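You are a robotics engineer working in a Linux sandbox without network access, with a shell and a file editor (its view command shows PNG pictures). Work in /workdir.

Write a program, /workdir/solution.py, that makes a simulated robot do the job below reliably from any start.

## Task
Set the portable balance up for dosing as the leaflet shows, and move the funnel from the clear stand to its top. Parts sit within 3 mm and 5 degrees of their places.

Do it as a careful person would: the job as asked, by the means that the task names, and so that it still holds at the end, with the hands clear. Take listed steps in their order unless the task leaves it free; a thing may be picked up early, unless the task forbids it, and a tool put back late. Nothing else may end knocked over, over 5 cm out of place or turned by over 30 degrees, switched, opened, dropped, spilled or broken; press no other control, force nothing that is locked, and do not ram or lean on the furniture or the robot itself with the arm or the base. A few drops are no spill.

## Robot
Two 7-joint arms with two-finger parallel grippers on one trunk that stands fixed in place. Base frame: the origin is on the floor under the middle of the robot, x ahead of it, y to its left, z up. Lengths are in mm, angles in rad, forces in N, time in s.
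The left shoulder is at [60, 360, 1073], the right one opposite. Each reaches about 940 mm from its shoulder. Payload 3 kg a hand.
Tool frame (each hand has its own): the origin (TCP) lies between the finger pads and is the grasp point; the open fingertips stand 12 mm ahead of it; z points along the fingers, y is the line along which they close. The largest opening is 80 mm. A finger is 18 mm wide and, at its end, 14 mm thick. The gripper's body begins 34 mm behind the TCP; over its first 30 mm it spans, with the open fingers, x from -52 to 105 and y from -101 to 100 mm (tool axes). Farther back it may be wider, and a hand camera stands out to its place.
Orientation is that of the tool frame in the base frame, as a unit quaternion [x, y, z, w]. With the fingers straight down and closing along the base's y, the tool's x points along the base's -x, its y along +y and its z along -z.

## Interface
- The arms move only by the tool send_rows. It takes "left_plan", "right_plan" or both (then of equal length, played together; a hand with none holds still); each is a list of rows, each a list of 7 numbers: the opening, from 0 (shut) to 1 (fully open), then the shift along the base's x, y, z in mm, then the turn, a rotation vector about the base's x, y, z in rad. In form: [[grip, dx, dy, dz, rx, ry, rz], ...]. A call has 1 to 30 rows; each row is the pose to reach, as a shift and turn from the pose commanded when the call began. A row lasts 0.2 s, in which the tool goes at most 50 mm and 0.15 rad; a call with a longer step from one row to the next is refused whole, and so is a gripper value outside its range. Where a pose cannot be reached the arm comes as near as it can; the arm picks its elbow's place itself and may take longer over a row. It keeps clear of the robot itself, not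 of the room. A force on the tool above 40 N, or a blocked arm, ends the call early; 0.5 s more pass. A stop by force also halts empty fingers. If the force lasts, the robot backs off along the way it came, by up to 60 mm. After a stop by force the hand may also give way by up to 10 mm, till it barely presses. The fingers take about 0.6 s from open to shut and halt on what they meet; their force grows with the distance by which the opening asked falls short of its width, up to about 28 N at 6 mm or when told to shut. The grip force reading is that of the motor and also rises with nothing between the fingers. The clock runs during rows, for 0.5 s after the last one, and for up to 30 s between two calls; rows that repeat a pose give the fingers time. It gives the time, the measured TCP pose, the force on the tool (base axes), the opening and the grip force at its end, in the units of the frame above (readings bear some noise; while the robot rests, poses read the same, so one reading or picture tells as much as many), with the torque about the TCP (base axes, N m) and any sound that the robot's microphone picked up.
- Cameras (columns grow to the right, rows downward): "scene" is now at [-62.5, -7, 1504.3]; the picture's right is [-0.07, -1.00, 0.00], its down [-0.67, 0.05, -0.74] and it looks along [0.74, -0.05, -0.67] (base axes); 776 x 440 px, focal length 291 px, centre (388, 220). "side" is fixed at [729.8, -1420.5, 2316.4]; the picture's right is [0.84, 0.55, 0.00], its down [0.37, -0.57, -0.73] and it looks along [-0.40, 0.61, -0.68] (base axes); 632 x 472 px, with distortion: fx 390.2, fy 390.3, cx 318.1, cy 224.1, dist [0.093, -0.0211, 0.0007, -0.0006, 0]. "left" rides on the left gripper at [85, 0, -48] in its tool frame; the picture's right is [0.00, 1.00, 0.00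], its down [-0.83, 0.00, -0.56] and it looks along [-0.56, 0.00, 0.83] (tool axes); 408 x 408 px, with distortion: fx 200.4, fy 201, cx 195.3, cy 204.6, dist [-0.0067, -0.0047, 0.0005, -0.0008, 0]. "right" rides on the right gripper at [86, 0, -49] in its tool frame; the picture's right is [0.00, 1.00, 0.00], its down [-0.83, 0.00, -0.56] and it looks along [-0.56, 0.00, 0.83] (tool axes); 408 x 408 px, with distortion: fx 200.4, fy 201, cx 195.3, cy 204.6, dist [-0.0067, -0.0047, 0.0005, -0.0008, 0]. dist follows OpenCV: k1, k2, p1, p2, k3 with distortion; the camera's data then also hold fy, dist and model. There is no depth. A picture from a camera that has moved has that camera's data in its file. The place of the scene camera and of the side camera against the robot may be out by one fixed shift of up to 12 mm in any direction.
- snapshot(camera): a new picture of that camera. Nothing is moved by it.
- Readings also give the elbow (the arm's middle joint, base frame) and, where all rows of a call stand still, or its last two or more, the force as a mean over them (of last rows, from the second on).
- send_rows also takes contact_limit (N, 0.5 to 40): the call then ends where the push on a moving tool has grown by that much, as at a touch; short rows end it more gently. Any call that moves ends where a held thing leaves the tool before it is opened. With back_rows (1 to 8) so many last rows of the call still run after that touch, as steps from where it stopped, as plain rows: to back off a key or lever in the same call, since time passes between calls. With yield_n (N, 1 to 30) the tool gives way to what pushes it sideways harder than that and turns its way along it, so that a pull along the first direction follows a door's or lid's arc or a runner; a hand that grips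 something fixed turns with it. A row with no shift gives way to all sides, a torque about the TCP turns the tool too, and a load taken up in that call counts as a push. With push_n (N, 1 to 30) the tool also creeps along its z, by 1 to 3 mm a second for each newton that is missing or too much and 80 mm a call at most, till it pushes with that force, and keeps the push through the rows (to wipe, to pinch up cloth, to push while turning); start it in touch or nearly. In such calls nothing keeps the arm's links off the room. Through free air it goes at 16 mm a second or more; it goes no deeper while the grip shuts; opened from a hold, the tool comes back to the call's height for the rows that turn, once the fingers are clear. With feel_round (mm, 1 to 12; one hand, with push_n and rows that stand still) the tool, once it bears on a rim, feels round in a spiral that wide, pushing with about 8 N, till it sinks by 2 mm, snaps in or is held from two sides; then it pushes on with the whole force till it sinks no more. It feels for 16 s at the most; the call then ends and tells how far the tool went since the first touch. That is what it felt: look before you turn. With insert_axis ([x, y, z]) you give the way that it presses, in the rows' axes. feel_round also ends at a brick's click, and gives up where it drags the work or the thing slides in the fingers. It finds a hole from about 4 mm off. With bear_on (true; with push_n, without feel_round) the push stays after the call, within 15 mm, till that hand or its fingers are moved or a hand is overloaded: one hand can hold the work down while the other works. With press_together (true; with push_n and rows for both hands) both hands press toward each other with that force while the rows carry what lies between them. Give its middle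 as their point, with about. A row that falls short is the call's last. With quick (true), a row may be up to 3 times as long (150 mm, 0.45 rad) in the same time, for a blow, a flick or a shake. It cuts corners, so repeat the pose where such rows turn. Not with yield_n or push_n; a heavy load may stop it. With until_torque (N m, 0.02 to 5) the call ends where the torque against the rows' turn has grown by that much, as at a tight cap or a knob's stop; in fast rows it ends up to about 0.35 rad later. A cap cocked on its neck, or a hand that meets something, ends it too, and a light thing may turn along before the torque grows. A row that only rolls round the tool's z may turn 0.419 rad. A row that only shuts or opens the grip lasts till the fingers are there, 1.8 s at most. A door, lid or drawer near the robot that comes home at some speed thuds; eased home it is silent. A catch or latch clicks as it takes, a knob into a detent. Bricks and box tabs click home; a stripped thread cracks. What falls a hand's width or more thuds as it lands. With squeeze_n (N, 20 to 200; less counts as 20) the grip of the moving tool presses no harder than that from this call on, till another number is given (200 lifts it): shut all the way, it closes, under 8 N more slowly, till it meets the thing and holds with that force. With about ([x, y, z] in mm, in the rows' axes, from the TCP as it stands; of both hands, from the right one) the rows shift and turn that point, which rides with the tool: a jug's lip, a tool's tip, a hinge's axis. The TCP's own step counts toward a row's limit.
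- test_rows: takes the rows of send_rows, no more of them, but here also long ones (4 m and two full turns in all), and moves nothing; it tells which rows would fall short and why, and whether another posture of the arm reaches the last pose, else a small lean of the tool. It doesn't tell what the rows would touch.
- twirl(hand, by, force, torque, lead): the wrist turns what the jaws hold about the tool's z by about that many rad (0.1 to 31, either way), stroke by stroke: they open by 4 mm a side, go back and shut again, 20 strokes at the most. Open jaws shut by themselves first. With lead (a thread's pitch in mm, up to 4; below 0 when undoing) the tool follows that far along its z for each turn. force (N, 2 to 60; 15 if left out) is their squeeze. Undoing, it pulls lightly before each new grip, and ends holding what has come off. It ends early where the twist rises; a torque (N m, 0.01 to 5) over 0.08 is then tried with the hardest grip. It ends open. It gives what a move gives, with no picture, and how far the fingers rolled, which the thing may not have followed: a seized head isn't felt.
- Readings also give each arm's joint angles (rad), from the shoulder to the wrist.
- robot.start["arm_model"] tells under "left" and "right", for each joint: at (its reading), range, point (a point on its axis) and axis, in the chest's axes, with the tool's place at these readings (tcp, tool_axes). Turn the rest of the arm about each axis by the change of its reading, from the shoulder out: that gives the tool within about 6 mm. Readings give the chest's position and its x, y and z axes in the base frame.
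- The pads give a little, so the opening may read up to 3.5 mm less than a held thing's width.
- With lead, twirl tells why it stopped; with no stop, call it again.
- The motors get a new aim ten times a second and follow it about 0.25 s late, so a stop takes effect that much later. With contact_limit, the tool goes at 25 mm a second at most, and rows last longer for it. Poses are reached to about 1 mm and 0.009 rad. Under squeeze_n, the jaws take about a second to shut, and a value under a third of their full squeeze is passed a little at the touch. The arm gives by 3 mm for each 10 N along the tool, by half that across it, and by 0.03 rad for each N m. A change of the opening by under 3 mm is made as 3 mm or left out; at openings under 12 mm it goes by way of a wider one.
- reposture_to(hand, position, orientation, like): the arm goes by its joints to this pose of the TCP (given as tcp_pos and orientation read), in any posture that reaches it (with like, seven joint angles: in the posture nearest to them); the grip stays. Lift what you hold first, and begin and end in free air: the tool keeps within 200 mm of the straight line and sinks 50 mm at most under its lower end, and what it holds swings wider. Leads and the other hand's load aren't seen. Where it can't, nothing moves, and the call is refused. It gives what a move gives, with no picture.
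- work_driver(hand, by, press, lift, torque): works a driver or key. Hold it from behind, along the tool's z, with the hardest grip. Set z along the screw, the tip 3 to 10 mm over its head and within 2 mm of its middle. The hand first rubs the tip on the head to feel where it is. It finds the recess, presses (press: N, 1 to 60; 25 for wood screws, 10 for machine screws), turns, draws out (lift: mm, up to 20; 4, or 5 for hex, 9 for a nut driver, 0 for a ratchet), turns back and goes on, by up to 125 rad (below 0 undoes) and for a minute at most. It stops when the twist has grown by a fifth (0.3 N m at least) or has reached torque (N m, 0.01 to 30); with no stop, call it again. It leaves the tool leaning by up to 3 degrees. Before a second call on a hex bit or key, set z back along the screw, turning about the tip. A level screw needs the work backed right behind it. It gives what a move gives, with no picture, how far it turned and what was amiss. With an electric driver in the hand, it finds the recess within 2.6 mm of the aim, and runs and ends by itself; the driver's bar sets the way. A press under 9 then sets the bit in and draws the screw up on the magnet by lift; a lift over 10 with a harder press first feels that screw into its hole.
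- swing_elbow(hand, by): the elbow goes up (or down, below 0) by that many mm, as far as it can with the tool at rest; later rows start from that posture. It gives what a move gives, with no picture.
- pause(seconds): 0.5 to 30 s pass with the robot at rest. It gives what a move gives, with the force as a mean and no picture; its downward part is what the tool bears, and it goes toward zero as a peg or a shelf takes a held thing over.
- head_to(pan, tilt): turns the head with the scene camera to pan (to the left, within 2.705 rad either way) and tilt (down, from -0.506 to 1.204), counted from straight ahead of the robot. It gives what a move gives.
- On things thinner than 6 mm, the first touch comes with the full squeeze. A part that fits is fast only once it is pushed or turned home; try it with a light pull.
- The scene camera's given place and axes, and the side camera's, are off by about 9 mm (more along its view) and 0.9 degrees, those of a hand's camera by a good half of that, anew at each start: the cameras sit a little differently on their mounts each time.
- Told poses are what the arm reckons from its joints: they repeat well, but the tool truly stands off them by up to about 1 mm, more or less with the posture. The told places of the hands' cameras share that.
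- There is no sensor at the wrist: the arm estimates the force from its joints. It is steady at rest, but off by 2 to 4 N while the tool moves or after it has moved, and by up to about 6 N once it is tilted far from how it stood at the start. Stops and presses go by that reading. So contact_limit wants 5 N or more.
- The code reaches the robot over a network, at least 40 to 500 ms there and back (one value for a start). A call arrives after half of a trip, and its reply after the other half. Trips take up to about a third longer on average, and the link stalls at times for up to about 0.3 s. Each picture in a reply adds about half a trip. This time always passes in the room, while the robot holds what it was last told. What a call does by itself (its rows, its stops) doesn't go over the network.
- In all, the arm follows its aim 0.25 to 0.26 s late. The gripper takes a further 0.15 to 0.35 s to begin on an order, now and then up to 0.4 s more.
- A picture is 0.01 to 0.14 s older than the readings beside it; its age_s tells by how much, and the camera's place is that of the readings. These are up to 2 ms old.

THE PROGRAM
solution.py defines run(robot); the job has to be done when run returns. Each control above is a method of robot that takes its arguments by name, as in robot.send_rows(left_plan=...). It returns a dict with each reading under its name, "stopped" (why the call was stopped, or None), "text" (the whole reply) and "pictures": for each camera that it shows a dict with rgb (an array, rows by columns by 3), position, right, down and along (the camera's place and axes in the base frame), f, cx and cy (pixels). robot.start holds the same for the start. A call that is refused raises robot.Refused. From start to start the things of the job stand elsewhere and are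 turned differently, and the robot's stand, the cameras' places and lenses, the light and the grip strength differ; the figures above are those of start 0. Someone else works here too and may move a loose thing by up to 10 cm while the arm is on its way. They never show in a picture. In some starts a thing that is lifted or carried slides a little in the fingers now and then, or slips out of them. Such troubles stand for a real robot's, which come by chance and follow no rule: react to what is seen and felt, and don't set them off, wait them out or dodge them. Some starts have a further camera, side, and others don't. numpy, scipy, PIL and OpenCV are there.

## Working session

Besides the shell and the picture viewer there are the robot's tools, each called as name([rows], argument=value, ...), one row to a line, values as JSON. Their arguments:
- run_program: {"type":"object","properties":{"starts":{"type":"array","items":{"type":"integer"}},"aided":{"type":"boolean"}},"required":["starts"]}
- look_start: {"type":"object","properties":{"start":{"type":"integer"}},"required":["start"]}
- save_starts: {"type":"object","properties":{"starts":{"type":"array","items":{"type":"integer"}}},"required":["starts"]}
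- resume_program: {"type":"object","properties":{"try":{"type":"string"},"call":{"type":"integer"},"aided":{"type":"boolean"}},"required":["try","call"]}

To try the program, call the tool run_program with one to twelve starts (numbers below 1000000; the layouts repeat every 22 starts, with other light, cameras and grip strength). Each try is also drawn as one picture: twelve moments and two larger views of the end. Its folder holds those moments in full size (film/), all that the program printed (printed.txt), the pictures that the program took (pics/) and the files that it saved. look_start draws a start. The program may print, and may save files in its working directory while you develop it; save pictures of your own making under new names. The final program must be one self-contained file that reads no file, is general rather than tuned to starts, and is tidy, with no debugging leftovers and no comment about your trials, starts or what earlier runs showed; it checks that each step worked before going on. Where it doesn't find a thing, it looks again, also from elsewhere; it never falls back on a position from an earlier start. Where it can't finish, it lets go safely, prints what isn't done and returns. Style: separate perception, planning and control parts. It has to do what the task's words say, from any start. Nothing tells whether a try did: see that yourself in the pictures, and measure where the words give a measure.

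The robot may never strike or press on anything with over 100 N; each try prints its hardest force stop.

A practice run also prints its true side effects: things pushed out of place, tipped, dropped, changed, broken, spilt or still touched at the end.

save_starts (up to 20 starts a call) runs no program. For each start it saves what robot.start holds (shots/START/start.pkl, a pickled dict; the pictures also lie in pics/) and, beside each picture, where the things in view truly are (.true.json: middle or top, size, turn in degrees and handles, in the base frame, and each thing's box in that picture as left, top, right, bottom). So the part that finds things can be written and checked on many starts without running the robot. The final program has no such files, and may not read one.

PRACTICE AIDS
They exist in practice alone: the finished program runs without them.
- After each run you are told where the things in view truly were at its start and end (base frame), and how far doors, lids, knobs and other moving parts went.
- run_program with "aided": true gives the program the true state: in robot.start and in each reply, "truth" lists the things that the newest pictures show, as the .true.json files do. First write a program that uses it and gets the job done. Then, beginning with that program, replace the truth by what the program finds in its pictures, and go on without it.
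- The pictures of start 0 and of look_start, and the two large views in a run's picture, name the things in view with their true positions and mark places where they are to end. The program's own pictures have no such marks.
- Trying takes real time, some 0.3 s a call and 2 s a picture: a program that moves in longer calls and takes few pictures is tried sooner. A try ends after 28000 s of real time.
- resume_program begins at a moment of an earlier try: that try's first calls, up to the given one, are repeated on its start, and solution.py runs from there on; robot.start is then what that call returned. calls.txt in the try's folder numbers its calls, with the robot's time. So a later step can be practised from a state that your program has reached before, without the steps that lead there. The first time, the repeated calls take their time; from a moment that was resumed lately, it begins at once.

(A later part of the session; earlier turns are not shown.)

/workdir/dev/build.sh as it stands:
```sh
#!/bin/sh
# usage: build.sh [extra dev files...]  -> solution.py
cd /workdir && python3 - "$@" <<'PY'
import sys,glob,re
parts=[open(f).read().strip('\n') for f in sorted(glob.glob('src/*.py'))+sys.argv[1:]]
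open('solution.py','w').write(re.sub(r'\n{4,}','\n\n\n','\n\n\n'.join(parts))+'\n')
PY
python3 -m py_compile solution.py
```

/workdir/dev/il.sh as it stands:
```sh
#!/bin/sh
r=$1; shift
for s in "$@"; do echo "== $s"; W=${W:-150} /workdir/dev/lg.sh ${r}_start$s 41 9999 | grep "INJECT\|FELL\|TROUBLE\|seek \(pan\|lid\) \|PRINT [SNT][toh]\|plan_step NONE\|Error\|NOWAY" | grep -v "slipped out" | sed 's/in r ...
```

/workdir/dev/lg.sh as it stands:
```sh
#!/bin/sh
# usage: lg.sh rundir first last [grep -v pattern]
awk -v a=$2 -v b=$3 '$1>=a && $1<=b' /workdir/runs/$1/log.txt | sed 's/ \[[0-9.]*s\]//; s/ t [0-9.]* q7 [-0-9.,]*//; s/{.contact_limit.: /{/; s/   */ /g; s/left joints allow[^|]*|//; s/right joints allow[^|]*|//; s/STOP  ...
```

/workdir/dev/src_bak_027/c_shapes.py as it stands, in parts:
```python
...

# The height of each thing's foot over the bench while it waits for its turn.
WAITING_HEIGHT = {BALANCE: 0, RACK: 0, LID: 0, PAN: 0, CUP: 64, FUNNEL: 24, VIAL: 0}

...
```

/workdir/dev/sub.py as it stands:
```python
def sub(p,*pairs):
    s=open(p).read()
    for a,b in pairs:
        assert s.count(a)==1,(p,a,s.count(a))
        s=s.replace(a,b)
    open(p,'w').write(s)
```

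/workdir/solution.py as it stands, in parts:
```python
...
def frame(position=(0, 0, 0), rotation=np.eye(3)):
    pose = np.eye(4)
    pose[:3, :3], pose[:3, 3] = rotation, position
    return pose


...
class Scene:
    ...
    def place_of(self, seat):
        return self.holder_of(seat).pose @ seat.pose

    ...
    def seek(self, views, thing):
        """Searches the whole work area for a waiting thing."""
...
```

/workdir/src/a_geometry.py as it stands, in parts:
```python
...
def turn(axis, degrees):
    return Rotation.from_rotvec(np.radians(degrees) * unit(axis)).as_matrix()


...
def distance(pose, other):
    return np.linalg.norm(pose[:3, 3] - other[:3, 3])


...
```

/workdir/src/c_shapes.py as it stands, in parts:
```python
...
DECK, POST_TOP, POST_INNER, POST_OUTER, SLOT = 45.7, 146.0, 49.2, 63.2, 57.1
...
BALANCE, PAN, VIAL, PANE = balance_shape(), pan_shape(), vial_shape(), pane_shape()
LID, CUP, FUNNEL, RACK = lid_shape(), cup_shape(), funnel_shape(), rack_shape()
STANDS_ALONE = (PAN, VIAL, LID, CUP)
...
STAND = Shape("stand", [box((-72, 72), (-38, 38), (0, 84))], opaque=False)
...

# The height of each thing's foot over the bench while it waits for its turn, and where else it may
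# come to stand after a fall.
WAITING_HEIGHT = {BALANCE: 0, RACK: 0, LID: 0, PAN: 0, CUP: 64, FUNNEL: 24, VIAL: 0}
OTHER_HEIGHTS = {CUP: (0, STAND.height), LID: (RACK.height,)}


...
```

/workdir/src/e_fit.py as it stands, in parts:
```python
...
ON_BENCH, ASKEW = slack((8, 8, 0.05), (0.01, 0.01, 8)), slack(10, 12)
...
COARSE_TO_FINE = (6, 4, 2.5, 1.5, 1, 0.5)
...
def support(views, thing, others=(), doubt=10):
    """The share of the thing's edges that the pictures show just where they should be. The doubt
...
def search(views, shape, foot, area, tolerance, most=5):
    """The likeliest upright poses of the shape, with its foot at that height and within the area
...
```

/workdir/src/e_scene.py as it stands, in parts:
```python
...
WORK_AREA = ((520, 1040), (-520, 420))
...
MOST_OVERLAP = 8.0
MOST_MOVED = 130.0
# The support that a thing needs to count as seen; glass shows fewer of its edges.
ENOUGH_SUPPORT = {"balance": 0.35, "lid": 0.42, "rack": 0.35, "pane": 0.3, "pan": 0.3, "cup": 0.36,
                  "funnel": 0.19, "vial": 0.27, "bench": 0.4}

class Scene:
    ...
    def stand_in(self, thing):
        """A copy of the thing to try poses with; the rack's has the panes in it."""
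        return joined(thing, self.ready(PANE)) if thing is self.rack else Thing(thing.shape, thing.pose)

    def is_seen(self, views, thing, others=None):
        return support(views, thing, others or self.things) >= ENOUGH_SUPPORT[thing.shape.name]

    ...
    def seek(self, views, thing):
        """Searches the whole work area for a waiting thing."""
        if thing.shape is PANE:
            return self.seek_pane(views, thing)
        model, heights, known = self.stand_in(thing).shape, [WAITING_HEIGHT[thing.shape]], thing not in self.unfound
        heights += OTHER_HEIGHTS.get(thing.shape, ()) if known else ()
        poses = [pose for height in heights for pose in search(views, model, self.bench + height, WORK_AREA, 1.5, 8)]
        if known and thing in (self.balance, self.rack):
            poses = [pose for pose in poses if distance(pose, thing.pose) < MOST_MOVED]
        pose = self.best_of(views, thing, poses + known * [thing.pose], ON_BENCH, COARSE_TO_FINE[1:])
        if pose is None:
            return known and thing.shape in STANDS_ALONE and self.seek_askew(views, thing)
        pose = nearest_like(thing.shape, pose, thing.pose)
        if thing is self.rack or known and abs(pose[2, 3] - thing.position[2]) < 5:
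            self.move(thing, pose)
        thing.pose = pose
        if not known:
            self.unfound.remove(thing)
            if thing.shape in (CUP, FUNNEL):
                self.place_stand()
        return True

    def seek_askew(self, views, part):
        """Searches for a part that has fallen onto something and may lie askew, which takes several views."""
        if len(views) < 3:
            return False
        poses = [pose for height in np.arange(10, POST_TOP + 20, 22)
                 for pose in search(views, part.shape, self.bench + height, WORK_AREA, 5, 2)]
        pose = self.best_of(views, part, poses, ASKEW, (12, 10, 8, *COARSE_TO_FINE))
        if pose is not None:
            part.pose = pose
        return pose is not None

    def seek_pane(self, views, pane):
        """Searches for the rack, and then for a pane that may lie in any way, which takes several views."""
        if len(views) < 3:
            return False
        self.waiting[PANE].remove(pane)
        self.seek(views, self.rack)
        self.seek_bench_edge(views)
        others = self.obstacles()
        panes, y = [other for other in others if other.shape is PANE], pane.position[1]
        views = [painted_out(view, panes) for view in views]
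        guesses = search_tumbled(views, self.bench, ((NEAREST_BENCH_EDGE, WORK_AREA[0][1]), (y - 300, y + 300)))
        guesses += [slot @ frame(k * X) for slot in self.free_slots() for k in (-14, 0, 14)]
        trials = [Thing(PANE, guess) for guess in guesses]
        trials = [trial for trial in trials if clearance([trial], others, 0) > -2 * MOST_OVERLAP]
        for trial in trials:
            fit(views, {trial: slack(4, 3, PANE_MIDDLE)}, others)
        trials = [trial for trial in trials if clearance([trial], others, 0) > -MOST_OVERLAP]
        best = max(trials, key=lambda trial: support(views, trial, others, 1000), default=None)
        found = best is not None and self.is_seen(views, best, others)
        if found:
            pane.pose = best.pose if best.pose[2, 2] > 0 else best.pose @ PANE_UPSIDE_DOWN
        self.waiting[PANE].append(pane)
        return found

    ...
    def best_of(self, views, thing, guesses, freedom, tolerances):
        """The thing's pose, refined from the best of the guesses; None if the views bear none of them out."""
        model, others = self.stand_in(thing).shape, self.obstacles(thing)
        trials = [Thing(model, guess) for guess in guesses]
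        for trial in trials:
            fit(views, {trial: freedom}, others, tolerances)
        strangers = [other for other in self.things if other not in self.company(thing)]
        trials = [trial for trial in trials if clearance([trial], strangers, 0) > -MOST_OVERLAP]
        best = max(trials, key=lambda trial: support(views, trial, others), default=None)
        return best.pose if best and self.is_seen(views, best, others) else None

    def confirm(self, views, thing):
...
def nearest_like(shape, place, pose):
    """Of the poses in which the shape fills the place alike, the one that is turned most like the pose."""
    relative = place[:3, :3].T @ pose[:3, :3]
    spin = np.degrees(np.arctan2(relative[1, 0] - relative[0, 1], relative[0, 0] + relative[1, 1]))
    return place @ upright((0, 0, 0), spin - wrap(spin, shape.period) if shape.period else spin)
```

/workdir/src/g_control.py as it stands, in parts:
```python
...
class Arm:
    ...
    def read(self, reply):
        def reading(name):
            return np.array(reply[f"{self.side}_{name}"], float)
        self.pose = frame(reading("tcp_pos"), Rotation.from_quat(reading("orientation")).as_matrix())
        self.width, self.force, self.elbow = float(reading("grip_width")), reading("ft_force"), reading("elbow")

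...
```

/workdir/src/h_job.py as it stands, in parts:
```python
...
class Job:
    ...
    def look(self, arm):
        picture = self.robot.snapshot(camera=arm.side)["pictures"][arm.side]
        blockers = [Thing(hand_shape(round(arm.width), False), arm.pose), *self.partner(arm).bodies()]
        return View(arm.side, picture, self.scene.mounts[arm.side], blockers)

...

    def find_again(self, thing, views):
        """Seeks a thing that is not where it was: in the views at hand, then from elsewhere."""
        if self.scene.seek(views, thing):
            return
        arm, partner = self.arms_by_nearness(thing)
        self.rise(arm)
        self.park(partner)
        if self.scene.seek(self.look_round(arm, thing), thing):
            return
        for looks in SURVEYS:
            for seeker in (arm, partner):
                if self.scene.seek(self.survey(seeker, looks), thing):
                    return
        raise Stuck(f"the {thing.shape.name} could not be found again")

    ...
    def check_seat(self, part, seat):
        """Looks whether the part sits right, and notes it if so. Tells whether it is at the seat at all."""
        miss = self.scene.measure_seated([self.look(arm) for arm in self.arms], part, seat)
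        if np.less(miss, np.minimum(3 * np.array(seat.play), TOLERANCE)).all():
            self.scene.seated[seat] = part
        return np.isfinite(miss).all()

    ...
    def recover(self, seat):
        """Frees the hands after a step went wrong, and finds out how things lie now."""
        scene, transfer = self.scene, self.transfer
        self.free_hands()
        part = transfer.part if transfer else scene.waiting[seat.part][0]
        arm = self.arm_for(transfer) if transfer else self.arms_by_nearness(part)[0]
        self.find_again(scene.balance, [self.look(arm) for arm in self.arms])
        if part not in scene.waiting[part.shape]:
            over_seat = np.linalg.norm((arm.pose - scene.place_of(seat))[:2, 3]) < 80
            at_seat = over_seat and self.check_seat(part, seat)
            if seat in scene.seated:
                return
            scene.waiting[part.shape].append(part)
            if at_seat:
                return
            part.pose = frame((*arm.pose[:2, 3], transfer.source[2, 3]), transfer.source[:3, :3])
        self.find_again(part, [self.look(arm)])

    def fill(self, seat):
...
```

```bash
cd /workdir && cat dev/sub.py && python3 - <<'EOF'
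exec(open('dev/sub.py').read())
sub('src/e_scene.py',
('''MOST_MOVED = 130.0
''','''MOST_MOVED = 130.0
# So many views tell how high a thing lies and how it leans; a fit that leans has to match that much better.
SEVERAL, ASKEW_HANDICAP = 3, 1.15
'''),
('''        """Searches the whole work area for a waiting thing."""
        if thing.shape is PANE:
            return self.seek_pane(views, thing)
        model, heights, known = self.stand_in(thing).shape, [WAITING_HEIGHT[thing.shape]], thing not in self.unfound
        heights += OTHER_HEIGHTS.get(thing.shape, ()) if known else ()
        poses = [pose for height in heights for pose in search(views, model, self.bench + height, WORK_AREA, 1.5, 8)]
        if known and thing in (self.balance, self.rack):
            poses = [pose for pose in poses if distance(pose, thing.pose) < MOST_MOVED]
        pose = self.best_of(views, thing, poses + known * [thing.pose], ON_BENCH, COARSE_TO_FINE[1:])
        if pose is None:
            return known and thing.shape in STANDS_ALONE and self.seek_askew(views, thing)
        pose = nearest_like(thing.shape, pose, thing.pose)
''','''        """Searches the work area for a waiting thing. A part that was lost may lie askew on something."""
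        if thing.shape is PANE:
            return len(views) >= SEVERAL and self.seek_pane(views, thing)
        model, known = self.stand_in(thing).shape, thing not in self.unfound
        poses = search(views, model, self.bench + WAITING_HEIGHT[thing.shape], WORK_AREA, 1.5, 8)
        if known and (len(views) < SEVERAL or thing.shape not in STANDS_ALONE):
            poses = [pose for pose in poses if distance(pose, thing.pose) < MOST_MOVED]
        score, pose = self.best_of(views, thing, poses + known * [thing.pose], ON_BENCH, COARSE_TO_FINE[1:])
        if known and len(views) >= SEVERAL and thing.shape in STANDS_ALONE:
            poses = [pose for height in np.arange(10, POST_TOP + 20, 22)
                     for pose in search(views, model, self.bench + height, WORK_AREA, 5, 2)]
            askew_score, askew = self.best_of(views, thing, poses, ASKEW, (12, 10, 8, *COARSE_TO_FINE))
            pose = askew if askew_score > ASKEW_HANDICAP * score else pose
        if pose is None:
            return False
        pose = nearest_like(thing.shape, pose, thing.pose)
'''),
('''    def seek_askew(self, views, part):
        """Searches for a part that has fallen onto something and may lie askew, which takes several views."""
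        if len(views) < 3:
            return False
        poses = [pose for height in np.arange(10, POST_TOP + 20, 22)
                 for pose in search(views, part.shape, self.bench + height, WORK_AREA, 5, 2)]
        pose = self.best_of(views, part, poses, ASKEW, (12, 10, 8, *COARSE_TO_FINE))
        if pose is not None:
            part.pose = pose
        return pose is not None

''',''),
('''        """Searches for the rack, and then for a pane that may lie in any way, which takes several views."""
        if len(views) < 3:
            return False
''','''        """Searches for the rack, and then for a pane that may lie in any way."""
'''),
('''        """The thing's pose, refined from the best of the guesses; None if the views bear none of them out."""
''','''        """The support and the pose of the best of the guesses, once refined; 0 and None if none is borne out."""
'''),
('''        return best.pose if best and self.is_seen(views, best, others) else None
''','''        return (support(views, best, others), best.pose) if best and self.is_seen(views, best, others) else (0, None)
'''))
sub('src/c_shapes.py',
('''# The height of each thing's foot over the bench while it waits for its turn, and where else it may
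# come to stand after a fall.
''','''# The height of each thing's foot over the bench while it waits for its turn.
'''),
('''OTHER_HEIGHTS = {CUP: (0, STAND.height), LID: (RACK.height,)}
''',''))
EOF
grep -n "OTHER_HEIGHTS" src/*.py; cat src/g_control.py
```

```text
def sub(p,*pairs):
    s=open(p).read()
    for a,b in pairs:
        assert s.count(a)==1,(p,a,s.count(a))
        s=s.replace(a,b)
    open(p,'w').write(s)
# ======================================================================================
# Control
# ======================================================================================

MOST_ROWS = 30
GENTLE_CONTACT, FIRM_CONTACT = 7.0, 12.0


class Trouble(Exception):
    """A step went wrong, and may be tried again."""


class Stuck(Exception):
    """The job can't be finished."""


class Arm:
    """One arm: what it was last told and what it last reported."""

    def __init__(self, robot, side):
        self.robot, self.side = robot, side
        start = robot.start
        chest = frame(start["chest position"], np.array(start["chest axes"]).T)
        self.reach = Reach(side, apply(chest, start["arm_model"][side]["point"][0]))
        self.read(start)
        self.aim, self.opening = self.pose, self.width
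        self.load = None

    def read(self, reply):
        def reading(name):
            return np.array(reply[f"{self.side}_{name}"], float)
        self.pose = frame(reading("tcp_pos"), Rotation.from_quat(reading("orientation")).as_matrix())
        self.width, self.force, self.elbow = float(reading("grip_width")), reading("ft_force"), reading("elbow")

    def row_to(self, pose):
        return [float(v) for v in (self.opening / FULL_OPENING, *(pose - self.aim)[:3, 3],
                                   *rotvec(pose[:3, :3] @ self.aim[:3, :3].T))]

    def bodies(self):
        wrist, _ = self.reach.wrist_and_elbow(self.pose)
        return [Thing(hand_shape(round(self.width)), self.pose), forearm_thing(wrist, self.elbow)]

    @property
    def lost_load(self):
        return self.load is not None and not GRIPS[self.load.thing.shape].is_met_by(self.width)

    def can_follow(self, path):
        """Asks the robot whether its joints allow the path, from the posture that the arm is in."""
        rows = np.array([self.row_to(pose) for pose in path[::-1][::len(path) // MOST_ROWS + 1][::-1]])
        for last, row in zip(rows, rows[1:]):
            if np.linalg.norm(row[4:] - last[4:]) > np.pi:
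                row[4:] -= 2 * np.pi * unit(row[4:])
        return "fall short" not in self.robot.test_rows(**{f"{self.side}_plan": rows.tolist()})["text"]

    def feel_to(self, pose, step, limit=GENTLE_CONTACT):
        """Moves along a line, easing in and out. Tells whether it got there without meeting anything."""
        path = self.reach.line(self.aim, pose, step, max(step / 4, 1))
        ease_in = self.reach.line(self.aim, path[0], step / 2, max(step / 8, 1))[:-1]
        return drive({self: ease_in + path + path[-1:]}, limit)

    def move_to(self, pose, step=5.0, limit=FIRM_CONTACT):
        if not self.feel_to(pose, step, limit):
            raise Trouble(f"the {self.side} arm met something")

    def settle(self, pose):
        """Moves to the pose, and takes out what is left between it and the measured one."""
        self.move_to(pose)
        for _ in range(3):
            miss = twist_between(self.pose, pose)
            if np.linalg.norm(miss[:3]) < 0.6 and np.degrees(np.linalg.norm(miss[3:])) < 0.25:
                break
            self.move_to(nudged(self.aim, miss))

    def set_opening(self, opening):
        self.opening = float(np.clip(opening, 0, FULL_OPENING))
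        drive({self: [self.aim] * 3})


def drive(paths, limit=None, push=None):
    """Takes each arm through its poses, one a row and all together, till the force has grown by the
    limit, or keeping up a push along the fingers. Tells whether they got there."""
    options = {name: value for name, value in (("contact_limit", limit), ("push_n", push)) if value}
    length = max(map(len, paths.values()))
    paths = {arm: list(path) + [path[-1]] * (length - len(path)) for arm, path in paths.items()}
    robot = next(iter(paths)).robot
    for first in range(0, length, MOST_ROWS):
        parts = {arm: path[first:first + MOST_ROWS] for arm, path in paths.items()}
        plans = {f"{arm.side}_plan": [arm.row_to(pose) for pose in part] for arm, part in parts.items()}
        try:
            reply = robot.send_rows(**plans, **options)
        except robot.Refused as refusal:
            raise Trouble(f"a move was refused: {refusal}") from refusal
        arrived = not reply["stopped"]
        for arm, part in parts.items():
            arm.read(reply)
            miss = twist_between(arm.pose, part[-1])
            on_aim = np.linalg.norm(miss[:3]) < 12 and np.linalg.norm(miss[3:]) < 0.08
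            arm.aim = part[-1] if on_aim and not reply["stopped"] and not push else arm.pose
            arrived &= on_aim
            if arm.lost_load:
                raise Trouble(f"the {arm.load.thing.shape.name} slipped out of the fingers")
        if not arrived:
            return False
    return True
```

```bash
cd /workdir && python3 - <<'EOF'
exec(open('dev/sub.py').read())
sub('src/h_job.py',
('''    def find_again(self, thing, views):
        """Seeks a thing that is not where it was: in the views at hand, then from elsewhere."""
        if self.scene.seek(views, thing):
''','''    def find_again(self, thing, views=()):
        """Seeks a thing that is not where it was: in the views at hand, then from elsewhere."""
        if views and self.scene.seek(views, thing):
'''),
('''        if part not in scene.waiting[part.shape]:
            over_seat = np.linalg.norm((arm.pose - scene.place_of(seat))[:2, 3]) < 80
            at_seat = over_seat and self.check_seat(part, seat)
            if seat in scene.seated:
                return
            scene.waiting[part.shape].append(part)
            if at_seat:
                return
            part.pose = frame((*arm.pose[:2, 3], transfer.source[2, 3]), transfer.source[:3, :3])
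        self.find_again(part, [self.look(arm)])
''','''        if part in scene.waiting[part.shape]:
            return self.find_again(part, [self.look(arm)])
        over_seat = np.linalg.norm((arm.pose - scene.place_of(seat))[:2, 3]) < 80
        at_seat = over_seat and self.check_seat(part, seat)
        if seat not in scene.seated:
            scene.waiting[part.shape].append(part)
        if not at_seat:
            part.pose = frame((*arm.pose[:2, 3], transfer.source[2, 3]), transfer.source[:3, :3])
            self.find_again(part)
'''))
EOF
cat > dev/inject.json <<'EOF'
{"parts":["pan","lid"],"range":[0.35,0.9],"share":true,"times":2}
EOF
cat dev/counter; dev/build.sh dev/trace.py dev/x_inject.py; python3 -c "import ast;ast.parse(open('solution.py').read())"; echo $(( $(cat dev/counter) - 2 )) > dev/counter; cat dev/counter
```

```text
1513
```

run_program(starts=[1113,1115,1116,1117,1118,1119], aided=true)

```text
start 1113: the program ran to its end; ended at 676 s after 447 calls; force stops 0; side effects: none; picture: runs/060_start1113/film.png
truly, at the start (base frame, mm): black vial pan middle [614.0, -212.0, 738.0], turned -86.0 degrees; dosing vial middle [752.0, -325.0, 753.0], turned -95.0 degrees; glass pane middle [679.0, 280.0, 782.0], turned 4.0 degrees; glass pane middle [682.0, 240.0, 782.0], turned 4.0 degrees; glass pane middle [685.0, 200.0, 782.0], turned 4.0 degrees; glass pane middle [688.0, 161.0, 782.0], turned 4.0 degrees; shield lid middle [869.0, 219.0, 740.0], turned -73.0 degrees; black funnel cup middle [875.0, -281.0, 810.0], turned -108.0 degrees; powder funnel middle [853.0, -348.0, 795.0], turned -108.0 degrees; pane rack middle [684.0, 220.0, 739.0], turned -86.0 degrees; clear stand middle [864.0, -316.0, 767.0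], turned -108.0 degrees; portable balance middle [780.0, -50.0, 798.0], turned -90.0 degrees
truly, at the end (base frame, mm): black vial pan middle [780.0, -25.0, 787.0], turned -70.0 degrees; dosing vial middle [781.0, -26.0, 816.0], turned -81.0 degrees; glass pane middle [763.0, 29.0, 820.0], turned 17.0 degrees; glass pane middle [726.0, -41.0, 820.0], turned -73.0 degrees; glass pane middle [796.0, -79.0, 820.0], turned 16.0 degrees; glass pane middle [835.0, -8.0, 820.0], turned -74.0 degrees; shield lid middle [780.0, -25.0, 880.0], turned -73.0 degrees; black funnel cup middle [781.0, -25.0, 896.0], turned -129.0 degrees; powder funnel middle [781.0, -25.0, 894.0], turned -107.0 degrees; pane rack middle [684.0, 223.0, 739.0], turned -85.0 degrees

start 1115: the program ran to its end; ended at 277 s after 141 calls; force stops 0; side effects: dose pan on the floor; picture: runs/060_start1115/film.png
truly, at the start (base frame, mm): black vial pan middle [633.0, -206.0, 738.0], turned -72.0 degrees; dosing vial middle [687.0, -352.0, 753.0], turned -88.0 degrees; glass pane middle [625.0, 226.0, 782.0], turned 34.0 degrees; glass pane middle [647.0, 193.0, 782.0], turned 34.0 degrees; glass pane middle [669.0, 160.0, 782.0], turned 34.0 degrees; glass pane middle [691.0, 126.0, 782.0], turned 34.0 degrees; shield lid middle [903.0, 233.0, 740.0], turned -95.0 degrees; black funnel cup middle [873.0, -220.0, 810.0], turned -130.0 degrees; powder funnel middle [828.0, -274.0, 795.0], turned -130.0 degrees; pane rack middle [658.0, 176.0, 739.0], turned -56.0 degrees; clear stand middle [850.0, -248.0, 767.0], turned -130.0 degrees; portable balance middle [780.0, -50.0, 798.0], turned -90.0 degrees
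truly, at the end (base frame, mm): black vial pan middle [273.0, -240.0, 13.0], turned -70.0 degrees; dosing vial middle [687.0, -352.0, 753.0], turned -88.0 degrees; glass pane middle [625.0, 226.0, 782.0], turned 34.0 degrees; glass pane middle [647.0, 193.0, 782.0], turned 34.0 degrees; glass pane middle [669.0, 160.0, 782.0], turned 34.0 degrees; glass pane middle [691.0, 126.0, 782.0], turned 34.0 degrees; shield lid middle [903.0, 233.0, 740.0], turned -95.0 degrees; black funnel cup middle [873.0, -220.0, 810.0], turned -130.0 degrees; powder funnel middle [828.0, -274.0, 795.0], turned -130.0 degrees; pane rack middle [658.0, 176.0, 739.0], turned -56.0 degrees; clear stand middle [850.0, -248.0, 767.0], turned -130.0 degrees

start 1116: the program ran to its end; ended at 695 s after 423 calls; force stops 0; side effects: none; picture: runs/060_start1116/film.png
truly, at the start (base frame, mm): black vial pan middle [629.0, -176.0, 738.0], turned -97.0 degrees; dosing vial middle [620.0, -261.0, 753.0], turned -90.0 degrees; glass pane middle [678.0, 197.0, 782.0], turned -24.0 degrees; glass pane middle [661.0, 160.0, 782.0], turned -24.0 degrees; glass pane middle [645.0, 124.0, 782.0], turned -24.0 degrees; glass pane middle [629.0, 87.0, 782.0], turned -24.0 degrees; shield lid middle [821.0, 170.0, 740.0], turned -94.0 degrees; black funnel cup middle [834.0, -261.0, 810.0], turned -69.0 degrees; powder funnel middle [858.0, -327.0, 795.0], turned -69.0 degrees; pane rack middle [653.0, 142.0, 739.0], turned -114.0 degrees
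truly, at the end (base frame, mm): black vial pan middle [779.0, -25.0, 787.0], turned -120.0 degrees; dosing vial middle [779.0, -26.0, 816.0], turned -82.0 degrees; glass pane middle [795.0, -79.0, 820.0], turned 16.0 degrees; glass pane middle [834.0, -10.0, 820.0], turned -74.0 degrees; glass pane middle [763.0, 29.0, 820.0], turned 16.0 degrees; glass pane middle [724.0, -40.0, 820.0], turned -74.0 degrees; shield lid middle [759.0, 187.0, 744.0], turned 122.0 degrees; black funnel cup middle [834.0, -261.0, 810.0], turned -69.0 degrees; powder funnel middle [858.0, -327.0, 795.0], turned -69.0 degrees; pane rack middle [653.0, 143.0, 739.0], turned -114.0 degrees; clear stand middle [846.0, -295.0, 767.0], turned -69.0 degrees

start 1117: the program ran to its end; ended at 623 s after 386 calls; force stops 0; side effects: none; picture: runs/060_start1117/film.png
truly, at the start (base frame, mm): black vial pan middle [712.0, -220.0, 738.0], turned -103.0 degrees; dosing vial middle [633.0, -251.0, 753.0], turned -116.0 degrees; glass pane middle [677.0, 191.0, 782.0], turned 7.0 degrees; glass pane middle [683.0, 152.0, 782.0], turned 7.0 degrees; glass pane middle [688.0, 112.0, 782.0], turned 7.0 degrees; glass pane middle [693.0, 72.0, 782.0], turned 7.0 degrees; shield lid middle [907.0, 208.0, 740.0], turned -104.0 degrees; black funnel cup middle [858.0, -241.0, 810.0], turned -100.0 degrees; powder funnel middle [846.0, -310.0, 795.0], turned -100.0 degrees; clear stand middle [852.0, -276.0, 767.0], turned -100.0 degrees; pane rack middle [685.0, 132.0, 739.0], turned -83.0 degrees; portable balance middle [780.0, -50.0, 798.0], turned -90.0 degrees
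truly, at the end (base frame, mm): black vial pan middle [779.0, -26.0, 787.0], turned 91.0 degrees; dosing vial middle [779.0, -26.0, 816.0], turned -100.0 degrees; glass pane middle [763.0, 29.0, 820.0], turned 16.0 degrees; glass pane middle [724.0, -41.0, 820.0], turned -74.0 degrees; glass pane middle [795.0, -81.0, 820.0], turned 16.0 degrees; glass pane middle [834.0, -11.0, 820.0], turned -74.0 degrees; shield lid middle [826.0, 182.0, 740.0], turned 101.0 degrees; black funnel cup middle [858.0, -241.0, 810.0], turned -100.0 degrees; powder funnel middle [846.0, -310.0, 795.0], turned -100.0 degrees; pane rack middle [682.0, 130.0, 739.0], turned -84.0 degrees; clear stand middle [852.0, -276.0, 767.0], turned -100.0 degrees

start 1118: the program ran to its end; ended at 952 s after 586 calls; force stops 0; side effects: none; picture: runs/060_start1118/film.png
truly, at the start (base frame, mm): black vial pan middle [712.0, -219.0, 738.0], turned -120.0 degrees; dosing vial middle [689.0, -374.0, 753.0], turned -126.0 degrees; glass pane middle [699.0, 234.0, 782.0], turned -23.0 degrees; glass pane middle [684.0, 197.0, 782.0], turned -23.0 degrees; glass pane middle [668.0, 160.0, 782.0], turned -23.0 degrees; glass pane middle [652.0, 124.0, 782.0], turned -23.0 degrees; shield lid middle [914.0, 205.0, 740.0], turned -119.0 degrees; black funnel cup middle [841.0, -254.0, 810.0], turned -110.0 degrees; powder funnel middle [817.0, -319.0, 795.0], turned -110.0 degrees; pane rack middle [676.0, 179.0, 739.0], turned -113.0 degrees; portable balance middle [780.0, -50.0, 798.0], turned -90.0 degrees; clear stand middle [829.0, -287.0, 767.0], turned -110.0 degrees
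truly, at the end (base frame, mm): black vial pan middle [779.0, -25.0, 787.0], turned 32.0 degrees; dosing vial middle [779.0, -25.0, 816.0], turned -111.0 degrees; glass pane middle [763.0, 30.0, 820.0], turned 16.0 degrees; glass pane middle [725.0, -40.0, 820.0], turned -74.0 degrees; glass pane middle [834.0, -9.0, 820.0], turned -74.0 degrees; glass pane middle [795.0, -79.0, 820.0], turned 16.0 degrees; shield lid middle [779.0, -25.0, 880.0], turned -164.0 degrees; black funnel cup middle [780.0, -24.0, 896.0], turned -131.0 degrees; powder funnel middle [780.0, -24.0, 894.0], turned -109.0 degrees; pane rack middle [676.0, 179.0, 739.0], turned -114.0 degrees; clear stand middle [830.0, -289.0, 767.0], turned -110.0 degrees

start 1119: the program ran to its end; ended at 808 s after 525 calls; force stops 0; side effects: none; picture: runs/060_start1119/film.png
truly, at the start (base frame, mm): black vial pan middle [710.0, -194.0, 738.0], turned -67.0 degrees; dosing vial middle [617.0, -331.0, 753.0], turned -103.0 degrees; glass pane middle [694.0, 207.0, 782.0], turned 13.0 degrees; glass pane middle [704.0, 168.0, 782.0], turned 13.0 degrees; glass pane middle [713.0, 129.0, 782.0], turned 13.0 degrees; glass pane middle [722.0, 90.0, 782.0], turned 13.0 degrees; shield lid middle [888.0, 242.0, 740.0], turned -105.0 degrees; black funnel cup middle [856.0, -309.0, 810.0], turned -83.0 degrees; powder funnel middle [865.0, -379.0, 795.0], turned -83.0 degrees; pane rack middle [708.0, 148.0, 739.0], turned -77.0 degrees; clear stand middle [861.0, -345.0, 767.0], turned -83.0 degrees; portable balance middle [780.0, -50.0, 798.0], turned -90.0 degrees
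truly, at the end (base frame, mm): black vial pan middle [771.0, -34.0, 787.0], turned -148.0 degrees; dosing vial middle [771.0, -34.0, 816.0], turned -96.0 degrees; glass pane middle [716.0, -49.0, 820.0], turned -75.0 degrees; glass pane middle [786.0, -89.0, 820.0], turned 15.0 degrees; glass pane middle [826.0, -20.0, 820.0], turned -75.0 degrees; glass pane middle [756.0, 21.0, 820.0], turned -165.0 degrees; shield lid middle [771.0, -35.0, 880.0], turned -75.0 degrees; black funnel cup middle [771.0, -34.0, 896.0], turned -56.0 degrees; powder funnel middle [771.0, -34.0, 894.0], turned -82.0 degrees; pane rack middle [707.0, 151.0, 739.0], turned -77.0 degrees; clear stand middle [861.0, -342.0, 767.0], turned -83.0 degrees
```

```bash
cd /workdir && N=26 W=160 dev/il.sh 060 1113 1115 1116 1117 1118 1119
```

```text
== 1113
82 INJECT ('pan', 0) D 456 [779.9 -25.5 890.7]
87 FELL pan [780.0, -25.0, 787.0]  yaw -74 tilt 0 z [774.0, 800.0]
127 try_travel NOWAY left [802.1 174.8 883.5] [-95.9 45.5 -0.2] -> [675.2 159.9 916.4] [ 4.2 35. 0. ]
289 INJECT ('lid', 0) D 399 [778.9 -24.9 930.7]
292 FELL lid [786.0, -9.0, 885.0]  yaw -78 tilt 4 z [863.0, 907.0]
325 seek lid False (499.9 329.8 724.4 y-72.7 l0.2)
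345 seek lid True (786.9 -9.1 870.5 y-73.5 l4.1)
447 PRINT The balance is set up.
== 1115
109 INJECT ('pan', 0) D 304 [747.2 -65.8 929.7]
113 FELL pan [273.0, -240.0, 13.0]  yaw 77 tilt 180 z [0.0, 26.0]
135 seek pan True (1041.0 -145.7 745.9 y-0.6 l11.1)
135 plan_step NONE
135 TROUBLE STUCK the pan or its place is out of reach
135 PRINT Stopped, as the pan or its place is out of reach.
141 PRINT Not done: the pan on the spindle; the vial in the pan; the back pane in its slots; the right pane in its slots; the front pane in its slots; the left 
== 1116
82 INJECT ('pan', 0) D 419 [780.4 -25.5 891.4]
87 FELL pan [779.0, -25.0, 787.0]  yaw 84 tilt 0 z [774.0, 800.0]
124 try_travel NOWAY left [648.5 119.5 968. ] [-48.1 25.8 -0. ] -> [617. 93.2 917.1] [-24.2 40. 0. ]
128 TROUBLE the left arm has no clear way
155 try_travel NOWAY left [ 499.5 330.4 1025.3] [ 0.2 -0.1 -0.1] -> [634.7 129.3 917.1] [-24.2 40. 0. ]
332 INJECT ('lid', 0) D 190 [805.4 97.1 931.9]
335 FELL lid [759.0, 187.0, 744.0]  yaw -34 tilt 170 z [712.0, 776.0]
349 seek lid False (805.3 97.1 725.2 y-94.5 l0.0)
417 TROUBLE STUCK the lid could not be found again
417 PRINT Stopped, as the lid could not be found again.
423 PRINT Not done: the lid on the posts; the cup in the lid's collar; the funnel in the cup
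== 1117
83 INJECT ('pan', 0) D 404 [777.7 -26.6 892.3]
88 FELL pan [779.0, -26.0, 787.0]  yaw 84 tilt 0 z [774.0, 800.0]
122 try_travel NOWAY left [647.2 119.7 970.5] [-47.6 25.7 -0.3] -> [678.4 70.1 918.9] [ 7.1 35. 0. ]
298 INJECT ('lid', 0) D 270 [827.5 66.3 933.7]
301 FELL lid [826.0, 182.0, 740.0]  yaw -86 tilt 180 z [725.0, 755.0]
312 seek lid False (827.4 66.1 726.9 y166.2 l0.1)
380 TROUBLE STUCK the lid could not be found again
380 PRINT Stopped, as the lid could not be found again.
386 PRINT Not done: the lid on the posts; the cup in the lid's collar; the funnel in the cup
== 1118
109 INJECT ('pan', 0) D 337 [778.9 -24.5 928.9]
113 FELL pan [769.0, -52.0, 790.0]  yaw -82 tilt 14 z [769.0, 811.0]
129 seek pan True (769.9 -50.8 776.9 y-0.4 l12.7)
146 INJECT ('pan', 0) D 279 [ 728.8 -220.2 930.8]
149 FELL pan [732.0, -216.0, 738.0]  yaw 2 tilt 0 z [725.0, 751.0]
176 seek pan True (731.7 -217.4 724.1 y105.3 l0.0)
240 try_travel NOWAY left [801.1 174.6 883.8] [-96.3 45.4 0.1] -> [639.2 129.6 916. ] [-23.5 40. -0. ]
244 TROUBLE the left arm has no clear way
423 INJECT ('lid', 0) D 198 [873. 136.5 931.6]
426 FELL lid [899.0, 177.0, 740.0]  yaw 90 tilt 0 z [725.0, 755.0]
437 seek lid True (899.6 177.3 724.1 y156.1 l0.0)
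456 INJECT ('lid', 0) D 251 [831.4 64.6 932.2]
459 FELL lid [833.0, 130.0, 762.0]  yaw -63 tilt 20 z [725.0, 800.0]
470 seek lid False (831.4 64.6 724.1 y155.9 l0.2)
490 seek lid True (833.3 125.8 748.0 y-177.0 l20.1)
586 PRINT The balance is set up.
== 1119
78 INJECT ('pan', 0) D 345 [771.1 -34.1 931. ]
82 FELL pan [777.0, 0.0, 786.0]  yaw -79 tilt 4 z [770.0, 801.0]
98 seek pan True (777.2 -0.9 772.5 y14.8 l4.5)
118 INJECT ('pan', 0) D 384 [ 769.4 -182.4 830. ]
122 FELL pan [772.0, -155.0, 738.0]  yaw 86 tilt 0 z [725.0, 751.0]
148 seek pan True (772.4 -154.8 725.5 y97.4 l0.0)
212 try_travel NOWAY left [640.7 111.7 968.6] [-48.3 26. 0. ] -> [698.8 126.4 917.4] [13.3 30. 0. ]
379 INJECT ('lid', 0) D 281 [822.3 92.5 932.6]
382 FELL lid [840.0, 128.0, 740.0]  yaw 73 tilt 0 z [725.0, 755.0]
393 seek lid True (839.0 128.9 725.5 y-2.5 l0.0)
407 INJECT ('lid', 0) D 156 [838.8 129.5 932. ]
410 FELL lid [839.0, 128.0, 740.0]  yaw 73 tilt 0 z [725.0, 755.0]
421 seek lid True (838.6 128.6 725.5 y-92.4 l0.0)
525 PRINT The balance is set up.
```

```bash
cd /workdir && for d in runs/0*; do if [ -f $d/solution.py ] && ! grep -q "INJECT" $d/solution.py; then f=$d/log.txt; [ -f $f ] || f=$d/printed.txt; n=$(grep -c "slipped out" $f 2>/dev/null); if [ "$n" != "0" ] && [ -n "$n" ]; then echo "$d: $(grep 'slipped out' $f | grep -v PRINT | cut -c1-60 | tr '\n' ';')"; fi; fi; done | head -60; ls runs | wc -l
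```

```text
runs/019_start2: 246 TROUBLE the pane slipped out of the fingers;
runs/020_start2: 54 TROUBLE the pan slipped out of the fingers;
runs/024_start6: 78 TROUBLE the pan slipped out of the fingers;
runs/025_start14: 321 TROUBLE the pane slipped out of the fingers;
runs/025_start18: 245 TROUBLE the pane slipped out of the fingers;
runs/026_start6: 134 TROUBLE the lid slipped out of the fingers;
runs/027_start0: 120 TROUBLE the pane slipped out of the fingers;121 TROUBLE the pane slipped out of the fingers;
runs/028_start18: 332 TROUBLE the lid slipped out of the fingers;353 TROUBLE the lid slipped out of the fingers;
runs/032_start11: 303 TROUBLE the lid slipped out of the fingers;
runs/035_start24: 338 TROUBLE the lid slipped out of the fingers;
runs/036_start40: 240 TROUBLE the pane slipped out of the fingers;
runs/040_start8: 112 TROUBLE the pane slipped out of the fingers;
runs/054_start8: 114 TROUBLE the pane slipped out of the fingers;
runs/056_start11: 78 TROUBLE the pan slipped out of the fingers;
runs/058_start1105: Trying again, as the lid slipped out of the fingers.;
runs/058_start1108: Trying again, as the lid slipped out of the fingers.;
143
```

```bash
cd /workdir; W=170 dev/lg.sh 060_start1116 118 160
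```

```text
118 rows r 11 [ 0. 0. -13.] g0 {7.0} -> [777.2 -26.9 824.6] f [0.1 1.1 1.5] w 24.5
119 rows r 4 [ 0. 0. -4.] g0 {10} -> [777.4 -26.7 820.7] f [0.8 0. 1.1] w 24.5
120 rows r 3 [0. 0. 0.] g44 -> [777.3 -26.8 820.5] f [0.3 0.5 0.3] w 44.5
121 rows r 17 [ 0. 0. 71.9] g44 {12.0} -> [776.8 -26.5 892. ] f [-1.2 1. -1.5] w 44.5
123 is_seen vial True (779.8 -26.4 787.6 y7.4 l0.6) 0.29 0.61 err [ 0.6 -0.4 0.1] yaw -82.0 tilt 0
123 measure_seated the vial in the pan [0.8 1.9] [ 0.4 -0.3 -0.6 -1.7 -1. -0. ]
124 rows r 4 [ 0. 0. 25.2] g44 -> [776.7 -26.6 917.5] f [-1.7 1.5 -0.8] w 44.5
124 plan_step the back pane in its slots left cost 6.1 grasp [-14.2 0. 89. ] pick [-24.2 40. 0. ] spare 276 place [-74.3 40. 0. ] spare 28 whole True
124 try_travel NOWAY left [648.5 119.5 968. ] [-48.1 25.8 -0. ] -> [617. 93.2 917.1] [-24.2 40. 0. ]
126 rows r 12 [-276.7 -303.4 107.7] g44 -> [ 500.2 -330.2 1025.7] f [0.3 0.9 0.3] w 44.5
126 try_travel NOWAY left [648.5 119.5 968. ] [-48.1 25.8 -0. ] -> [617. 93.2 917.1] [-24.2 40. 0. ]
128 rows r 10 [-120.2 -329.8 -0.5] g44 -> [ 380. -660.7 1024.6] f [-1.4 2.1 -1.1] w 44.5
128 try_travel NOWAY left [648.5 119.5 968. ] [-48.1 25.8 -0. ] -> [617. 93.2 917.1] [-24.2 40. 0. ]
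128 TROUBLE the left arm has no clear way
128 PRINT Trying again, as the left arm has no clear way.
129 rows l 3 [0. 0. 0.] g80 -> [648.6 119.9 968.1] f [-0.3 -1.2 -0.4] w 79.9
130 rows r 3 [0. 0. 0.] g56 -> [ 380.1 -660.5 1024.6] f [-1.4 2.3 -1. ] w 56.4
132 is_seen balance True (781.0 -25.0 725.2 y15.8 l0.0) 0.74 0.13 err [ 2.1 -0.2 0.2] yaw -74.0 tilt 0
132 seek balance True (781.0 -25.0 725.2 y15.8 l0.0)
133 seek pane False (630.0 87.3 733.1 y-24.2 l0.0)
135 rows r 10 [119.9 330.5 0.6] g56 -> [ 499.4 -328.8 1025.4] f [-0.9 1.4 -0.2] w 56.4
137 rows l 14 [-38.6 -44.1 41.5] g80 -> [ 610.9 75.5 1009.9] f [-0.1 0.1 -0.7] w 79.9
140 rows l 7 [-84. 30. -21.7] g80 -> [525.7 105.7 988. ] f [0.2 1. 1.5] w 79.9
143 rows l 8 [ 30.6 86.9 -12. ] g80 -> [556.3 192.6 975.8] f [-0.1 -0.5 1.1] w 79.9
146 rows l 7 [94.7 13.6 4.5] g80 -> [651.8 206.2 980.2] f [-0.7 -1.1 1.5] w 79.9
149 rows l 8 [ 50.5 -68.3 14.7] g80 -> [701.4 138.1 994.3] f [-0.6 -1.3 -1.2] w 79.9
152 rows l 8 [ -5.4 -62.4 7.4] g80 -> [ 696.8 75.4 1002.6] f [ 0.1 -1.5 0.2] w 79.9
155 rows l 27 [-196.8 254.6 22.6] g80 -> [ 499.5 330.4 1025.3] f [-2.3 0.1 1.5] w 79.9
155 is_seen rack True (655.9 141.7 725.2 y-24.2 l0.0) 0.75 err [ 2.9 -0.3 0.2] yaw -114.0 tilt 0
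155 seek rack True (655.9 141.7 725.2 y-24.2 l0.0)
155 is_seen bench True (551.8 -0.0 725.1 y-0.3 l0.0) 0.85
155 seek_bench_edge (551.8 -0.0 -0.0 y-0.3 l0.0)
155 is_seen pane True (630.8 87.4 733.3 y-24.2 l0.1) 0.66 err [1.9 0.4 0.3] yaw -24.0 tilt 0
155 seek pane True (630.8 87.4 733.3 y-24.2 l0.1)
155 plan_step the back pane in its slots left cost 6.3 grasp [-14.2 0. 89. ] pick [-24.2 40. 0. ] spare 275 place [-74.2 40. 0. ] spare 27 whole True
155 try_travel NOWAY left [ 499.5 330.4 1025.3] [ 0.2 -0.1 -0.1] -> [634.7 129.3 917.1] [-24.2 40. 0. ]
157 rows r 2 [ 0.6 -1.2 -0.2] g56 -> [ 500.7 -330.7 1025.5] f [-1.4 1.5 0.3] w 56.4
157 try_travel NOWAY left [ 499.5 330.4 1025.3] [ 0.2 -0.1 -0.1] -> [634.7 129.3 917.1] [-24.2 40. 0. ]
159 rows r 10 [-120.7 -329.3 -0.3] g56 -> [ 379.6 -660.8 1024.4] f [-0.5 1.1 -0.1] w 56.4
159 try_travel NOWAY left [ 499.5 330.4 1025.3] [ 0.2 -0.1 -0.1] -> [634.7 129.3 917.1] [-24.2 40. 0. ]
159 TROUBLE the left arm has no clear way
159 PRINT Trying again, as the left arm has no clear way.
160 rows l 3 [0. 0. 0.] g80 -> [ 499.7 330.3 1025.2] f [-1.3 -1.6 0.1] w 79.9
```

```bash
cd /workdir && cat src/f_planning_core.py; W=170 dev/lg.sh 060_start1116 160 260 | grep -v "rows\|is_seen\|seek" | head -20
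```

```text
# ======================================================================================
# Planning
# ======================================================================================

SIDE_SIGN = {"left": 1, "right": -1}
FINGERS_DOWN = np.diag([-1.0, 1.0, -1.0])
CAMERA_IN_TOOL = frame((85.5, 0, -48.5), np.array([[0, 1, 0], [-0.8265, 0, -0.563], [-0.563, 0, 0.8265]]).T)
CAMERA_PITCH = 34.3
UPPER_ARM, LOWER_ARM, WRIST_OFFSET, TOOL_LENGTH = 326.6, 392.8, 88.0, 207.0
ROLL_RANGE = (-192, 100)
FOREARM_KINK, LEAST_BEND, LEAST_STRETCH = 12.0, 15.0, 330.0


def tool_turn(heading, tilt, lean=0.0):
    """The tool's orientation. Untilted, the fingers point down and the camera looks toward the
    heading. The tilt swings the fingers toward the heading, about the line along which they close."""
    return Rotation.from_euler("ZYX", (heading, -tilt, lean), degrees=True).as_matrix() @ FINGERS_DOWN


def looking_at(target, away, heading, pitch):
    """The tool pose that has its camera that far from the target, pitched that far from straight down."""
    rotation = tool_turn(heading, pitch - CAMERA_PITCH)
    camera = frame(rotation=rotation) @ CAMERA_IN_TOOL
    return frame(target - away * camera[:3, 2] - camera[:3, 3], rotation)


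def forearm_thing(wrist, elbow):
    axis = unit(elbow - wrist)
    across = unit(np.cross(Z, axis))
    return Thing(FOREARM, frame(wrist, np.c_[across, np.cross(axis, across), axis]))


class Reach:
    """Where one arm can go with its elbow up."""

    def __init__(self, side, shoulder):
        self.sign, self.shoulder = SIDE_SIGN[side], np.asarray(shoulder, float)

    def spare(self, pose):
        """How much farther the arm could stretch."""
        to_shoulder = self.shoulder - apply(pose, -TOOL_LENGTH * Z)
        axial = to_shoulder @ pose[:3, 2]
        radial = np.sqrt(max(to_shoulder @ to_shoulder - axial ** 2, 0))
        return UPPER_ARM + LOWER_ARM - np.hypot(axial, radial - WRIST_OFFSET)

    def wrist_and_elbow(self, pose, rounds=2):
        flange, axis = apply(pose, -TOOL_LENGTH * Z), pose[:3, 2]
        elbow = self.shoulder
        for _ in range(rounds):
            back = elbow - flange
            wrist = flange + WRIST_OFFSET * unit(back - (back @ axis) * axis)
            line = wrist - self.shoulder
            length = np.linalg.norm(line)
            part = (UPPER_ARM ** 2 - LOWER_ARM ** 2 + length ** 2) / (2 * length)
            up = unit(Z - line * line[2] / length ** 2)
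            elbow = self.shoulder + part * line / length + np.sqrt(max(UPPER_ARM ** 2 - part ** 2, 0)) * up
        return wrist, elbow

    def angles(self, pose):
        """Heading, tilt and lean of the tool, with the heading counted the way that the wrist rolls."""
        heading, pitch, lean = Rotation.from_matrix(pose[:3, :3] @ FINGERS_DOWN).as_euler("ZYX", degrees=True)
        line = pose[:3, 3] - self.shoulder
        middle = np.degrees(np.arctan2(line[1], line[0])) + self.sign * np.mean(ROLL_RANGE)
        return np.array([middle + wrap(heading - middle), -pitch, lean])

    def allows(self, pose, spare):
        """Whether the pose is in reach, with the wrist's joints away from their ends."""
        if self.spare(pose) < spare:
            return False
        wrist, elbow = self.wrist_and_elbow(pose)
        outward = unit(unit(wrist - elbow) + unit(wrist - self.shoulder)) @ pose[:3, :3]
        middle = np.mean(ROLL_RANGE)
        roll = middle + wrap(-self.sign * np.degrees(np.arctan2(outward[1], -outward[0])) - middle)
        return (ROLL_RANGE[0] < roll < ROLL_RANGE[1] and outward[2] < np.cos(np.radians(20))
                and np.linalg.norm(wrist - self.shoulder) > LEAST_STRETCH)

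    def bend(self, pose):
        """The angle by which the hand hangs below the forearm's line. Near zero, the wrist may flip."""
        forearm = unit(np.subtract(*self.wrist_and_elbow(pose, 1)))
        below = unit(forearm * forearm[2] - Z)
        return np.degrees(np.arctan2(pose[:3, 2] @ below, pose[:3, 2] @ forearm)) - FOREARM_KINK

    def eased(self, pose):
        """The pose with as much of its tilt taken back as keeps the wrist from flipping."""
        heading, tilt, lean = self.angles(pose)
        poses = (frame(pose[:3, 3], tool_turn(heading, share * tilt, lean)) for share in np.linspace(1, 0, 26))
        return next((pose for pose in poses if self.bend(pose) > LEAST_BEND), pose)

    def line(self, start, end, step=25.0, swing=6.0):
        """Poses from start (left out) to end, at most a step and a swing apart."""
        first, last = self.angles(start), self.angles(end)
        n = int(max(distance(start, end) / step, np.linalg.norm(last - first) / swing)) + 1
        return [frame(start[:3, 3] + k * (end - start)[:3, 3], tool_turn(*(first + k * (last - first))))
                for k in np.arange(1, n + 1) / n]


186 plan_step the back pane in its slots left cost 6.1 grasp [-14.2 0. 89. ] pick [-24.2 40. 0. ] spare 272 place [-74.2 40. 0. ] spare 28 whole True
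190 post_observer [ 677.6 -108.3 989.5] [31.8 35.7 0.4]
207 measure_held pane True off seat [ 1.9 -1.1 130.8 -0.1 0.1 0. ] slid [ 0.5 -0.8 0.8]
210 measure_held pane True off seat [ -0.2 -0.5 105. -0.1 0.2 0. ] slid [ 0.4 -0.6 0.5]
217 measure_seated the back pane in its slots [0.3 0.4] [-0.4 -0. -0.3 -0.1 0.3 0.1]
217 plan_step the right pane in its slots left cost 4.3 grasp [-13.8 0. 83.6] pick [-24. 30. 0.] spare 256 place [15.8 30. 0. ] spare 19 whole True
221 post_observer [ 816.7 -275.3 1038.9] [95.8 25.4 0.1]
235 measure_held pane True off seat [ -0.8 -0.4 130.7 0. -0.1 -0.5] slid [-1.2 -0.4 0.1]
239 measure_held pane True off seat [ -0.2 -0.1 105.5 0. -0.3 -0. ] slid [-0.7 -0.3 0.1]
246 measure_seated the right pane in its slots [0.3 0.3] [ 0.1 -0.4 0. -0.2 0.1 -0.2]
246 plan_step the front pane in its slots left cost 1.7 grasp [-0.6 0. 80.4] pick [-24.2 9.9 -0. ] spare 205 place [-74.2 10. -0. ] spare 57 whole True
250 post_observer [ 601.7 -177. 990.3] [48. 35.8 -0. ]
```

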